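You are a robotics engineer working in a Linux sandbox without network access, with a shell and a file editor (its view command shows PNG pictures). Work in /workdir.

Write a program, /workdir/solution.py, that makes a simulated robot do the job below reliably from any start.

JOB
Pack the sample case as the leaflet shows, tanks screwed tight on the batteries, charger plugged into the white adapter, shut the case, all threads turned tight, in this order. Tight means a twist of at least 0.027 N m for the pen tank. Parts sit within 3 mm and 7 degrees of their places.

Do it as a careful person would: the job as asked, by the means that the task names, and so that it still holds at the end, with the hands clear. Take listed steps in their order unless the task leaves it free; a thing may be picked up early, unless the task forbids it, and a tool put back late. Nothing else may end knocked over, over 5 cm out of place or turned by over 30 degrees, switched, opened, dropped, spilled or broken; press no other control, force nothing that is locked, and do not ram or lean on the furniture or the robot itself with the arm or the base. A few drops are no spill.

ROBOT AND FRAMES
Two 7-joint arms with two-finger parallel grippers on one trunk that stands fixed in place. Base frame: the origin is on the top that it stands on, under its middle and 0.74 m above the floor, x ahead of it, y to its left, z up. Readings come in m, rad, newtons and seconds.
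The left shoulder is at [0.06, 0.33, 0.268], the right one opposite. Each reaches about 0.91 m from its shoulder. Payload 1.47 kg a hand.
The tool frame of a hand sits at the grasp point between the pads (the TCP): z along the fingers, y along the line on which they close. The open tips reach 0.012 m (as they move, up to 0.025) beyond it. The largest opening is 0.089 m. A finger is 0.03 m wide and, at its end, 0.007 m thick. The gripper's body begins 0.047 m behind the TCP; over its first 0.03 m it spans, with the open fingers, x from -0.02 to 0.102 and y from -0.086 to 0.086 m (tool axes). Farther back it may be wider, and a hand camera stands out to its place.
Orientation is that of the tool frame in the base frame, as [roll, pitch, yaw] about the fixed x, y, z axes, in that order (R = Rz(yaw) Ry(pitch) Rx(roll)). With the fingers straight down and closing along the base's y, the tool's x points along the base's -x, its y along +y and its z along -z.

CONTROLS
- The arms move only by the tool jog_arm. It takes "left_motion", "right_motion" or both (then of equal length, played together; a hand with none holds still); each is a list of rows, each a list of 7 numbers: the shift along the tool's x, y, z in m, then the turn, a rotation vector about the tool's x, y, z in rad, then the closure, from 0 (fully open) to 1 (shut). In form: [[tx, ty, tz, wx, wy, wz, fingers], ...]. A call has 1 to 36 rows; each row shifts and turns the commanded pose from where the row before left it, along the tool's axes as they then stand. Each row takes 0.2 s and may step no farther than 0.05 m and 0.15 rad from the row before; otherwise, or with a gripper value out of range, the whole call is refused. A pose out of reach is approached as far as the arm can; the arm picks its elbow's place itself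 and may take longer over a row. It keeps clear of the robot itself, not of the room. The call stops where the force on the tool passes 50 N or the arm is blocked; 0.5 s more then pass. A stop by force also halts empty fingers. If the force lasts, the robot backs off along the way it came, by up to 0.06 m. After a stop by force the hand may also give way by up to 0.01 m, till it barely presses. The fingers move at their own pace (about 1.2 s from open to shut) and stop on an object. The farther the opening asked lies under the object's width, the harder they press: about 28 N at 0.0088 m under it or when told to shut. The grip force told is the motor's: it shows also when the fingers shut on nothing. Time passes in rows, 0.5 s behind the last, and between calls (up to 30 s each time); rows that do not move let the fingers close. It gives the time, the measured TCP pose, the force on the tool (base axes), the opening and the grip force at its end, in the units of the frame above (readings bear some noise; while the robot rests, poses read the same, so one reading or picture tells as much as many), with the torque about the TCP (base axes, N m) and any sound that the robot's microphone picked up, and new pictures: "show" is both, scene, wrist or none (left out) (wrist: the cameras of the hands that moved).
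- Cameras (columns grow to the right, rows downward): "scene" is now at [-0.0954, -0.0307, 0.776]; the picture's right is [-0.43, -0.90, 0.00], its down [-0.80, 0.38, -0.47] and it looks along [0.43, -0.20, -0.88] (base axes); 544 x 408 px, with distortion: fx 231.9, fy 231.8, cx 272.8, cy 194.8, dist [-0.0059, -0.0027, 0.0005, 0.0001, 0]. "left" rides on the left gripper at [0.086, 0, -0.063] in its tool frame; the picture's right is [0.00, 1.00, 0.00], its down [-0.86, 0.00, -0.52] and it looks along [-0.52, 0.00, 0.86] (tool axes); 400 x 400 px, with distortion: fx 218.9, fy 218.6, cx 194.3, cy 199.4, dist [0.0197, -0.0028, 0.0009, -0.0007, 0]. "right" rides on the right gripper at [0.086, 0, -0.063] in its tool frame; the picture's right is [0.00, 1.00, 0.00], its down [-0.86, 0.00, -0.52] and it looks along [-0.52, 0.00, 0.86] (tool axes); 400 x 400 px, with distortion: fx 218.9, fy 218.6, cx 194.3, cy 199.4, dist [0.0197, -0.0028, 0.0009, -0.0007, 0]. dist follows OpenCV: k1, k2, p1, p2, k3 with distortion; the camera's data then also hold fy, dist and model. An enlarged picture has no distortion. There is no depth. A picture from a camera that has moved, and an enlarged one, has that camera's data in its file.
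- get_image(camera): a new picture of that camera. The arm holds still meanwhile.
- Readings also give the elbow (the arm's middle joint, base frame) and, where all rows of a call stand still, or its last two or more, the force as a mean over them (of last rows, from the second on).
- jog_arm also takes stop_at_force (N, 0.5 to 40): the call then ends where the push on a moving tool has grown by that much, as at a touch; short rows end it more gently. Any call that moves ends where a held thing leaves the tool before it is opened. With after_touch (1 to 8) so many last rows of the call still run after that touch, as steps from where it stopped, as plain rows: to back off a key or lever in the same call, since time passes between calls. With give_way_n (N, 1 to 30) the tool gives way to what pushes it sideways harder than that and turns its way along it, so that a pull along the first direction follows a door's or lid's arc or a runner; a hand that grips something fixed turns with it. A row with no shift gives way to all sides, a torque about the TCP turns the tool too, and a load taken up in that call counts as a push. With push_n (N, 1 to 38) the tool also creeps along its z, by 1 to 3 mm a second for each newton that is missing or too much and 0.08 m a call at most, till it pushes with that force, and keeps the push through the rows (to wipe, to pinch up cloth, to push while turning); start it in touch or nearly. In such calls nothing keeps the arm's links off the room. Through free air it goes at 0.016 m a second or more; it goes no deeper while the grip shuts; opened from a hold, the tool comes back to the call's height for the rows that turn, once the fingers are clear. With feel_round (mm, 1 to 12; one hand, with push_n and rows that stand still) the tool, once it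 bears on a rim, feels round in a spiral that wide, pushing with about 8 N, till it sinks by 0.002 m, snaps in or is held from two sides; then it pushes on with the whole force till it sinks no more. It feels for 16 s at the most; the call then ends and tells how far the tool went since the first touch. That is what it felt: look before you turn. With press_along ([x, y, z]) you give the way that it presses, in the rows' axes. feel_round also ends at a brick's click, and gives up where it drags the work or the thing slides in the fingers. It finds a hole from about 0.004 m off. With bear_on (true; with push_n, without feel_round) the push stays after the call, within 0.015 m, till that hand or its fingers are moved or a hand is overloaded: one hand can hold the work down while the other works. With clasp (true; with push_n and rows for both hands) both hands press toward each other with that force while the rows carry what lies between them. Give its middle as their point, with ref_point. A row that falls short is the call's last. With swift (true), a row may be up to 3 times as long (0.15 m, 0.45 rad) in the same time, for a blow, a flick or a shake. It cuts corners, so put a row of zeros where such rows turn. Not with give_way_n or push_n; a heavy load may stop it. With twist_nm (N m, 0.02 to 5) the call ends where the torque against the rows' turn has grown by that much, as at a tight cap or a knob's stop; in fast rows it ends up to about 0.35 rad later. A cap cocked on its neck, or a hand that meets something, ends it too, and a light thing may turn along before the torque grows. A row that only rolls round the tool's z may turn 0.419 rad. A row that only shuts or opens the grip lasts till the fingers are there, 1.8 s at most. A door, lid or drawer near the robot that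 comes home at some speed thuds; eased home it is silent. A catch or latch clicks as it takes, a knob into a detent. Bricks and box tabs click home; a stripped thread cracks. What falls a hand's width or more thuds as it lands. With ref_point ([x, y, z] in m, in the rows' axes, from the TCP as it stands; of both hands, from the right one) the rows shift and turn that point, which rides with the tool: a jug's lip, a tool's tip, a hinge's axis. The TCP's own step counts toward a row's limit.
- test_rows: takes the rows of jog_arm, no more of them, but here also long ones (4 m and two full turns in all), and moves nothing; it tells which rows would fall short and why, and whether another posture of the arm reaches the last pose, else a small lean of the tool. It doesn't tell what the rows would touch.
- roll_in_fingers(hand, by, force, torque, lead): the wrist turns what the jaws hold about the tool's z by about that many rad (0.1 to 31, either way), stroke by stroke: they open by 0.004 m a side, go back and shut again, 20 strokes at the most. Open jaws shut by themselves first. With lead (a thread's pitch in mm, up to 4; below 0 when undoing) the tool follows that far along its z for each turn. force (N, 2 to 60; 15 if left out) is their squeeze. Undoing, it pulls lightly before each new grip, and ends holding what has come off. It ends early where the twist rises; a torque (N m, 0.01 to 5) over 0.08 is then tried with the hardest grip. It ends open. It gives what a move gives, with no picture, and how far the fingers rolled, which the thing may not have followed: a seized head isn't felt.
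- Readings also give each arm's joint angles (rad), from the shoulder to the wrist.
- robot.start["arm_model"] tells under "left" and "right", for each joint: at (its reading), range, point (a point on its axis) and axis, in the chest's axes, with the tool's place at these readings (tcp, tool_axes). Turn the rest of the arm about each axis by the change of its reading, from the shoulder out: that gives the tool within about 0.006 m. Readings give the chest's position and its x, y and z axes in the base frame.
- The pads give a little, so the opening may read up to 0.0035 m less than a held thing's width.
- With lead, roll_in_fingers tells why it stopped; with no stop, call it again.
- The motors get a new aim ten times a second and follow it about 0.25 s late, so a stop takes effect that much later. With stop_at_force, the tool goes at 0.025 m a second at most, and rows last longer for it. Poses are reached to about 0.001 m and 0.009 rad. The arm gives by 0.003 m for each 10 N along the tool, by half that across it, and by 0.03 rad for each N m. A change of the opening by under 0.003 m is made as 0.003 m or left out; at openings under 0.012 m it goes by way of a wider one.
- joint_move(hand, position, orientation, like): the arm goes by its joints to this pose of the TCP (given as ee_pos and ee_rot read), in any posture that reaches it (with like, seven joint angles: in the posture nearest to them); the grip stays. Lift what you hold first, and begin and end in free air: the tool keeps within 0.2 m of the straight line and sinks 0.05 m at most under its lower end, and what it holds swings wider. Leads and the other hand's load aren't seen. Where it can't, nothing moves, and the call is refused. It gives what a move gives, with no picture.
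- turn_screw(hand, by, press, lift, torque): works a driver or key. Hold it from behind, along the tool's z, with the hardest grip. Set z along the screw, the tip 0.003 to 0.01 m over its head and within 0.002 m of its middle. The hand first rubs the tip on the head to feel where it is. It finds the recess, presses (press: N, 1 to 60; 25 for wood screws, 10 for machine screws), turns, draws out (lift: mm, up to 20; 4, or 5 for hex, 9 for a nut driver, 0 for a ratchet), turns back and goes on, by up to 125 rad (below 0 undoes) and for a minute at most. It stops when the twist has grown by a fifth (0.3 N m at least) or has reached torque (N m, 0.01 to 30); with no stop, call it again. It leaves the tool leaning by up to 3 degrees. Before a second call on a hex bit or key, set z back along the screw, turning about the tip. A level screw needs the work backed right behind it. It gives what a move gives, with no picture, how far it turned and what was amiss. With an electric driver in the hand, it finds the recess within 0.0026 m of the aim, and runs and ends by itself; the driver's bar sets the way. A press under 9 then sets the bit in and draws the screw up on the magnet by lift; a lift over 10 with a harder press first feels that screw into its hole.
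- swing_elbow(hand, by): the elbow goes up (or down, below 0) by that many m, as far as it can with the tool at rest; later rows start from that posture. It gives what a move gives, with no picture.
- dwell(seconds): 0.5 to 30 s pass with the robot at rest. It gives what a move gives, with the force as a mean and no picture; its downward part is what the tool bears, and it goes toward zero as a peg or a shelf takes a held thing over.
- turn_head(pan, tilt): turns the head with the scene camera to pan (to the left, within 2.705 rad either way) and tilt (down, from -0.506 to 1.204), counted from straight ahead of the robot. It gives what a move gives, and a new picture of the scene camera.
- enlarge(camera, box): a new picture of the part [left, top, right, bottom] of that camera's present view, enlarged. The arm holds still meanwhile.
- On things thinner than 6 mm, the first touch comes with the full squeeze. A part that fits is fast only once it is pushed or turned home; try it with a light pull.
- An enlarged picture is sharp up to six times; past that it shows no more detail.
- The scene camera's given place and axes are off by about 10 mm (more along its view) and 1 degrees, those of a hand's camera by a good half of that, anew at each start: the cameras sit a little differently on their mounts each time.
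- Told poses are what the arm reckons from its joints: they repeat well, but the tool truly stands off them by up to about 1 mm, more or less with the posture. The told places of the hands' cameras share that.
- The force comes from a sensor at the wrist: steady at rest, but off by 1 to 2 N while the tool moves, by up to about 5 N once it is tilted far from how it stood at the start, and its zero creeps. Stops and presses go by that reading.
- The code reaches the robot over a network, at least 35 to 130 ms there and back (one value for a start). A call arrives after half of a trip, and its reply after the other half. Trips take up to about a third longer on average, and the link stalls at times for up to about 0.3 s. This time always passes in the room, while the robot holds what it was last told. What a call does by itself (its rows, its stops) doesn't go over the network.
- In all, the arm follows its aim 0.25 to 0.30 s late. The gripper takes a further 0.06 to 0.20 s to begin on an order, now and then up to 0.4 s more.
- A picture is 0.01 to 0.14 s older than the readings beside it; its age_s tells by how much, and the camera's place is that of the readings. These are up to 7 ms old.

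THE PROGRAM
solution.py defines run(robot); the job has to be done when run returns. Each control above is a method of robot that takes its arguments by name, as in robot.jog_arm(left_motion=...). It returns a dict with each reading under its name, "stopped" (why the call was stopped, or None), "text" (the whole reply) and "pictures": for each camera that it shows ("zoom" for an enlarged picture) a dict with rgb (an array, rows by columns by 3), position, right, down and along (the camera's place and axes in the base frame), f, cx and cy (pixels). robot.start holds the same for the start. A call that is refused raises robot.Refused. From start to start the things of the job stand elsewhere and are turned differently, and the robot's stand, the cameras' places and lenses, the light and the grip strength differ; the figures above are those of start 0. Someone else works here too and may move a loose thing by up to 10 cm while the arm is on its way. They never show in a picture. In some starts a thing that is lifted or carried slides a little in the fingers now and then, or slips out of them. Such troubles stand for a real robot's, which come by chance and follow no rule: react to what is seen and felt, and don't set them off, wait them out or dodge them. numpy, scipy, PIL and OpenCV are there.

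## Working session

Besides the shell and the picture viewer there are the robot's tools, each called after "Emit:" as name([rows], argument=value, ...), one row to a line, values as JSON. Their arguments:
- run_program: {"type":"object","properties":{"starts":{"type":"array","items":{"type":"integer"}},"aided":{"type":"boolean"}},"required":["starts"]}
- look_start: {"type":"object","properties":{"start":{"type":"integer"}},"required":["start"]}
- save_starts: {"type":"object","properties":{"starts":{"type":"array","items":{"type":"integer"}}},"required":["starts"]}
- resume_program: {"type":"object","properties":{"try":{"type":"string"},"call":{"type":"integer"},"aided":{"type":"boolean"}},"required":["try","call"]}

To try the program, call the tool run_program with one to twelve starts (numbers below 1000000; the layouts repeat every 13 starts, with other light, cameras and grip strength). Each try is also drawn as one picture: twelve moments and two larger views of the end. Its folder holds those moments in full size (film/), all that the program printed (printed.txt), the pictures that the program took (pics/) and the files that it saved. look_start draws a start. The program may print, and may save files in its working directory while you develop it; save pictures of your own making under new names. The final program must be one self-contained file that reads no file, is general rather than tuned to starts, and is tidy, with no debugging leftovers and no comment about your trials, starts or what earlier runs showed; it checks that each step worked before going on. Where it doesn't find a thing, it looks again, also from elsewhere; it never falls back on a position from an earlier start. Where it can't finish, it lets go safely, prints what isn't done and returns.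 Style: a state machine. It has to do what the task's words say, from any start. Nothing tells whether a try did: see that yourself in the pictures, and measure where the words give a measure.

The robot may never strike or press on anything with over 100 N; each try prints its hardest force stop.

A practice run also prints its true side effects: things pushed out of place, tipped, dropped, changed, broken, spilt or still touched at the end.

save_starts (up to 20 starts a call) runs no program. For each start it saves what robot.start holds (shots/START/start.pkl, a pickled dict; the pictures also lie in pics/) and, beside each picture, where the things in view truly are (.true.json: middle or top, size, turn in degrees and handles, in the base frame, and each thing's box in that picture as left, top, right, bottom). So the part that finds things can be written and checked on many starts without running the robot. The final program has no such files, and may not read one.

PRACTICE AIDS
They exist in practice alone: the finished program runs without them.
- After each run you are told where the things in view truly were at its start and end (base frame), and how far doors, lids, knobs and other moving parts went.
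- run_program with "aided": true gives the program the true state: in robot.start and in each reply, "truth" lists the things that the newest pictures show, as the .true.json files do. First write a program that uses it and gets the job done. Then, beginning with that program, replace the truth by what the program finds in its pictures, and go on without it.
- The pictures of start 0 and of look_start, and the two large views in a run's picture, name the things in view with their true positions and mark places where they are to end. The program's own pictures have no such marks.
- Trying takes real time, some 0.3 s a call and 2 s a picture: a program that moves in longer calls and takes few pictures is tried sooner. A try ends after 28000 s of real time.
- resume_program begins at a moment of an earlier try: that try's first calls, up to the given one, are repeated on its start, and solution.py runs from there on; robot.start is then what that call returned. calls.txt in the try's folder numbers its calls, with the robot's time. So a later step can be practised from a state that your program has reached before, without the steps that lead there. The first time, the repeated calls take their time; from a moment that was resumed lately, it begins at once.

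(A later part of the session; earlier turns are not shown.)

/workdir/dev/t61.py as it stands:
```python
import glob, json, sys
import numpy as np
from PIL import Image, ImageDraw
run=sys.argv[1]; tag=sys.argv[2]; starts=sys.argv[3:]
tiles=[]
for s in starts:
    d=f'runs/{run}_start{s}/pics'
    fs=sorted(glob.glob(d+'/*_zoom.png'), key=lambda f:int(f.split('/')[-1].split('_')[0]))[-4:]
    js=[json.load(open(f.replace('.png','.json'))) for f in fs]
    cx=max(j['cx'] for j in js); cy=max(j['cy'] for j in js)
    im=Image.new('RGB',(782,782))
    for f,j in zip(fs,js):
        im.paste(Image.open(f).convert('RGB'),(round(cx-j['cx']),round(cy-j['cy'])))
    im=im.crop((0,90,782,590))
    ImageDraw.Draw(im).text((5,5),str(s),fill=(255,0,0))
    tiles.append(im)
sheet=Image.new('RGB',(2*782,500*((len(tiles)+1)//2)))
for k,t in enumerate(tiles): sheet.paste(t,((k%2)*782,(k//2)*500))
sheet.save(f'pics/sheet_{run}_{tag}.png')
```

View /workdir/pics/leaflet_sheet.png

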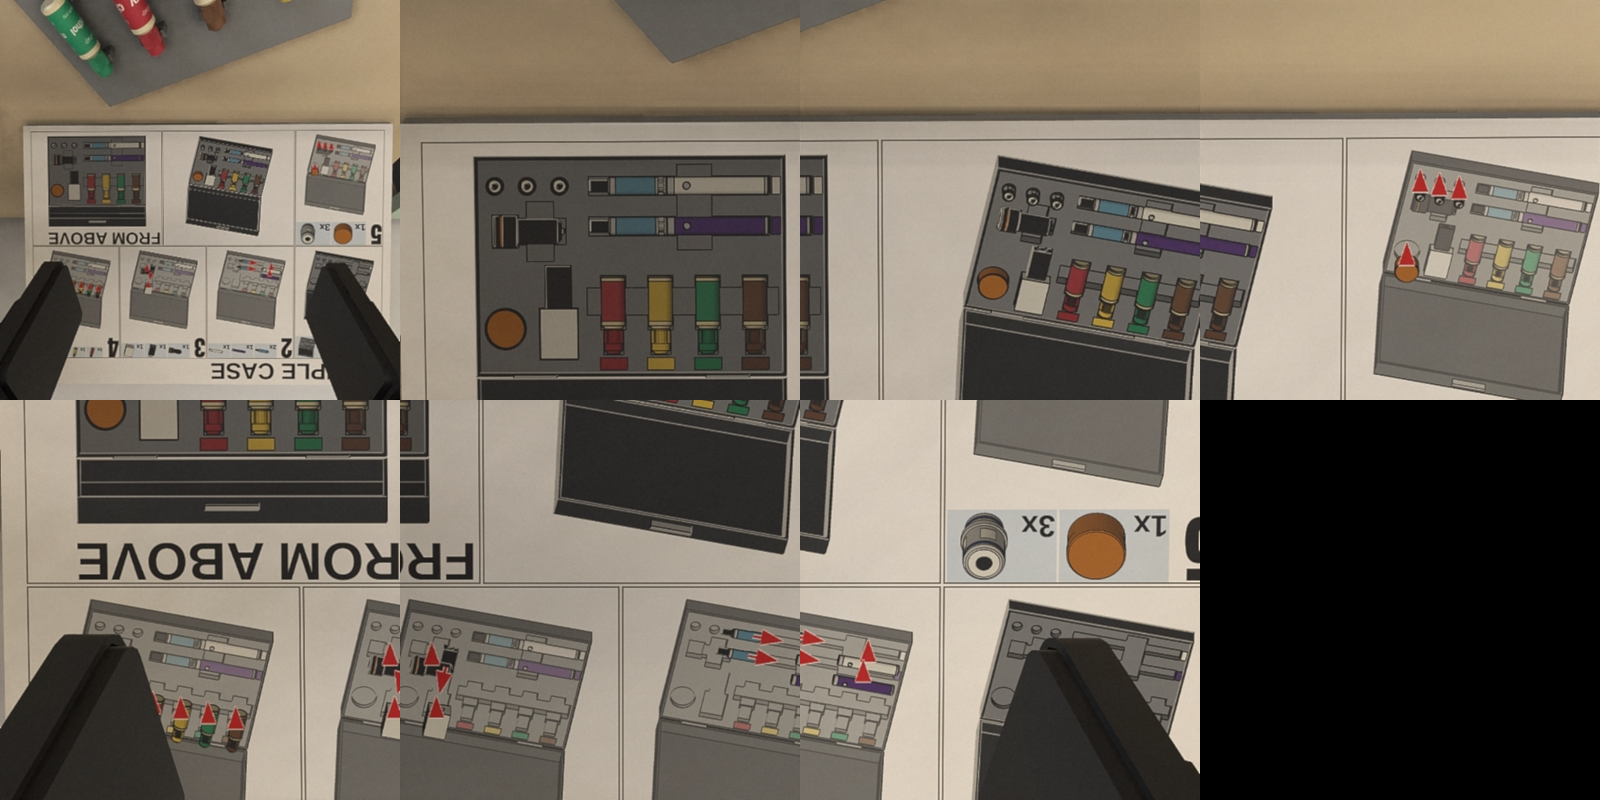

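```bash
cd /workdir; cmp solution.py old/final_047.py && echo "clean build in place"; grep -n -i -E "open\(|pickle|truth|imwrite|\.save\(|start [0-9]+|run 0|trial|debug|TODO" solution.py; sed -n 1,30p solution.py; grep -n "def tighten" -A28 solution.py | head -50
```

```text
clean build in place
"""Pack the sample case as its leaflet shows and shut it.

The hand cameras are calibrated on their own fingers, every part is found by its colours and measured by
fitting its outline, and the arms move on routes that are checked against the lid, the room and each other.
Poses are 4 x 4 matrices in the base frame; lengths are in metres unless a table says millimetres.
"""
import itertools
from contextlib import suppress
from dataclasses import dataclass, field
from enum import Enum, auto

import cv2
import numpy as np
from scipy.sparse.csgraph import dijkstra
from scipy.spatial import cKDTree
from scipy.spatial.transform import Rotation

MM = 0.001
DEG = np.pi / 180
UP = np.array([0.0, 0.0, 1.0])


class Trouble(Exception):
    """A step did not work; the state machine takes stock and tries it again."""


class NoWay(Trouble):
    """No free posture or route was found."""


1996:    def tighten(self):
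1997-        left, pen = self.left, self.right.part
1998-        if np.linalg.norm(left.tool[:3, 3] - (self.right.held @ END_GRIP)[:3, 3]) > 0.008:
1999-            self.reach_mouthpiece()
2000-        for _ in range(5):
2001-            stopped = left.act("roll_in_fingers", hand="left", by=15.0, force=15, torque=TIGHT_NM, lead=THREAD_PITCH_MM)
2002-            if stopped and float(self.cell.readings["fingers rolled"]) < 0.3:
2003-                pen.loose = False
2004-                break
2005-        left.open_to(0.025)
2006-        left.move(left.aim @ shift(z=-0.035))
2007-        left.entry = left.aim
2008-        if pen.loose:
2009-            raise Trouble(f"the tank does not get tight on the {pen.name}")
2010-
2011-
2012-# ---------------------------------------------------------------- plugging the charger in
2013-
2014-PLUG_LENGTH = 0.0099
2015-PLUGGING_SPOT = np.array([0.33, 0.24])
2016-
2017-
2018-def side_views(hand, socket):
2019-    """The poses from which a hand's camera sees the standing adapter's narrow side."""
2020-    across = heading(socket[:3, 1] * np.sign(socket[1, 1]) * -hand.arm.mirror)
2021-    return [[hand.viewing(socket[:3, 3], distance, across + swing * DEG, slant * DEG)]
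2022-            for swing in (0, 20, -20, 35, -35) for distance, slant in ((0.26, 55), (0.32, 55), (0.32, 40))]
2023-
2024-
--
2372:    def tighten(self):
2373-        self.pens.tighten()
2374-        return State.PLAN
2375-
2376-    def stand_up(self):
2377-        put_down(self.cell, self.cell.holder(self.part), self.stands)
2378-        return State.PLAN
2379-
2380-    def plug_in(self):
2381-        plug_in(self.cell, self.cell.holder(self.part))
2382-        return State.PLAN
2383-
2384-    def place(self):
2385-        place(self.cell, self.cell.holder(self.part))
2386-        return State.PLAN
2387-
2388-    def inspect(self):
2389-        cell = self.cell
2390-        picture = self.finder.look_at(cell.case[:3, 3], (0.2, 0.25), heading(cell.case[:3, 0]), (15, 25, 35)).overview()
2391-        cell.measure_case(picture)
```

Emit:
run_program(starts=[144])

```text
start 144: the program ran to its end; ended at 870 s after 587 calls; force stops 0; side effects: none; picture: runs/050_start144/film.png
truly, at the start (base frame, m): sample case middle [0.268, -0.287, 0.013], turned 93.0 degrees; white pen battery middle [0.34, -0.525, 0.02], turned 175.0 degrees; purple pen battery middle [0.29, -0.521, 0.02], turned 175.0 degrees; tobacco sample bottle middle [0.176, -0.563, 0.02], turned -95.0 degrees; menthol sample bottle middle [0.184, -0.463, 0.02], turned -95.0 degrees; vanilla sample bottle middle [0.172, -0.613, 0.02], turned -95.0 degrees; cherry sample bottle middle [0.18, -0.513, 0.02], turned -95.0 degrees; white mains adapter middle [0.126, -0.019, 0.02], turned 97.0 degrees; car adapter middle [0.109, 0.078, 0.02], turned -173.0 degrees; seal tin middle [0.259, 0.128, 0.014], turned 97.0 degrees; pen tank middle [0.317, 0.023, 0.02], turned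 -173.0 degrees; pen tank middle [0.268, 0.017, 0.02], turned -173.0 degrees; plug-in charger middle [0.199, -0.01, 0.02], turned 97.0 degrees; sample case leaflet middle [-0.117, -0.645, 0.133], turned 90.0 degrees; parts board middle [0.206, 0.066, 0.009], turned 97.0 degrees; sample case lid middle [0.152, -0.293, 0.114], turned to 96.1 degrees (shut 0.0, open 100.0)
truly, at the end (base frame, m): sample case middle [0.268, -0.287, 0.013], turned 93.0 degrees; tobacco sample bottle middle [0.235, -0.39, 0.026], turned -87.0 degrees; menthol sample bottle middle [0.233, -0.351, 0.026], turned -87.0 degrees; vanilla sample bottle middle [0.231, -0.314, 0.026], turned -87.0 degrees; seal tin middle [0.214, -0.19, 0.029], turned 100.0 degrees; pen tank middle [0.332, -0.287, 0.025], turned 3.0 degrees; pen tank middle [0.3, -0.288, 0.025], turned 2.0 degrees; parts board middle [0.233, -0.547, 0.009], turned 85.0 degrees
truly, parts that move: sample case lid turns from 0 (shut) to 100 (open) degrees: 96.1 at the start, -0 to 96.3 on the way, -0 at the end
SET_UP: the left camera does not make out its fingers
The case is packed and shut.
```

```bash
cd /workdir; python3 dev/t61.py 050 a 144; python3 - <<'EOF'
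from PIL import Image
import glob
a=Image.open('pics/sheet_050_a.png'); b=Image.open(sorted(glob.glob('runs/050_start144/film/*.png'))[-1]).convert('RGB')
a.paste(b,(850,50)); a.save('pics/check_144.png')
EOF
cmp solution.py runs/050_start144/solution.py && echo same; cat runs/04[78]_start*/printed.txt runs/050*/printed.txt | sort | uniq -c
```

```text
same
      1 INSPECT: the coil 3 does not lie in its pocket
      1 PICK: the coil 2 is not where it was
      1 PICK: the right hand is out of reach: row 1 (row 1: the arm would meet the other arm; short by 0.003 m and 0.0 rad)
      1 PICK: the right hand met something on its way to the coil 2
      3 PLACE: the coil 1 slipped out of the left hand
      1 PLACE: the coil 1 slipped out of the right hand
      1 PLACE: the coil 2 slipped out of the left hand
      1 PUT_DOWN: the coil 1 slipped out of the right hand
      1 SET_UP: the left camera does not make out its fingers
     25 The case is packed and shut.
```

View /workdir/pics/check_144.png

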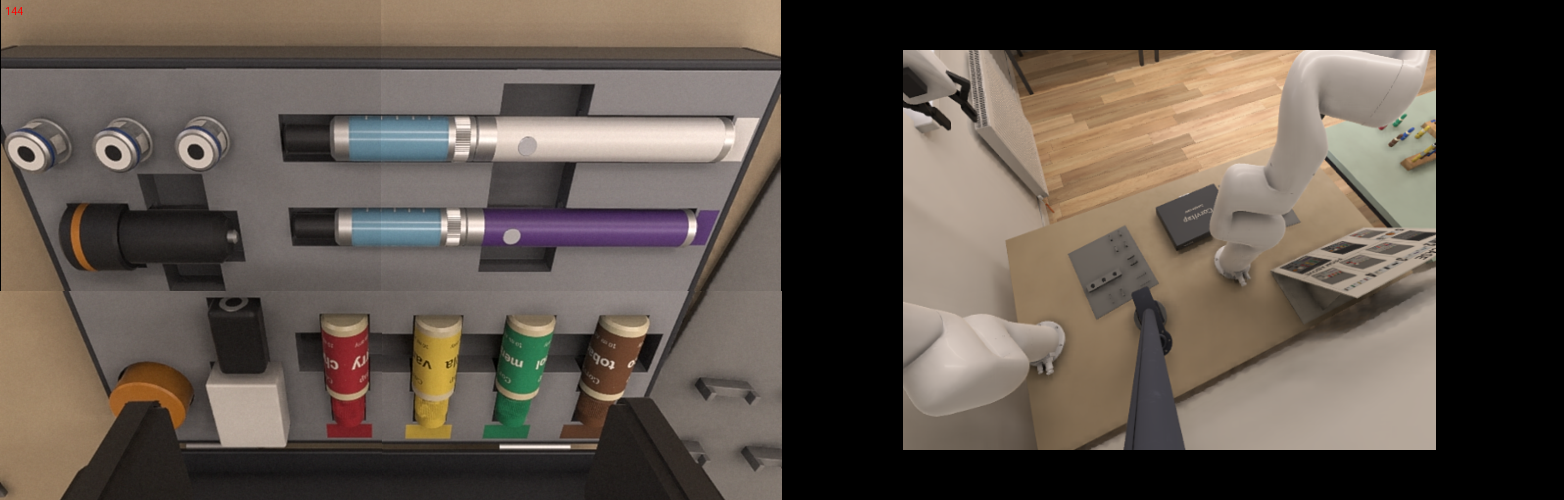

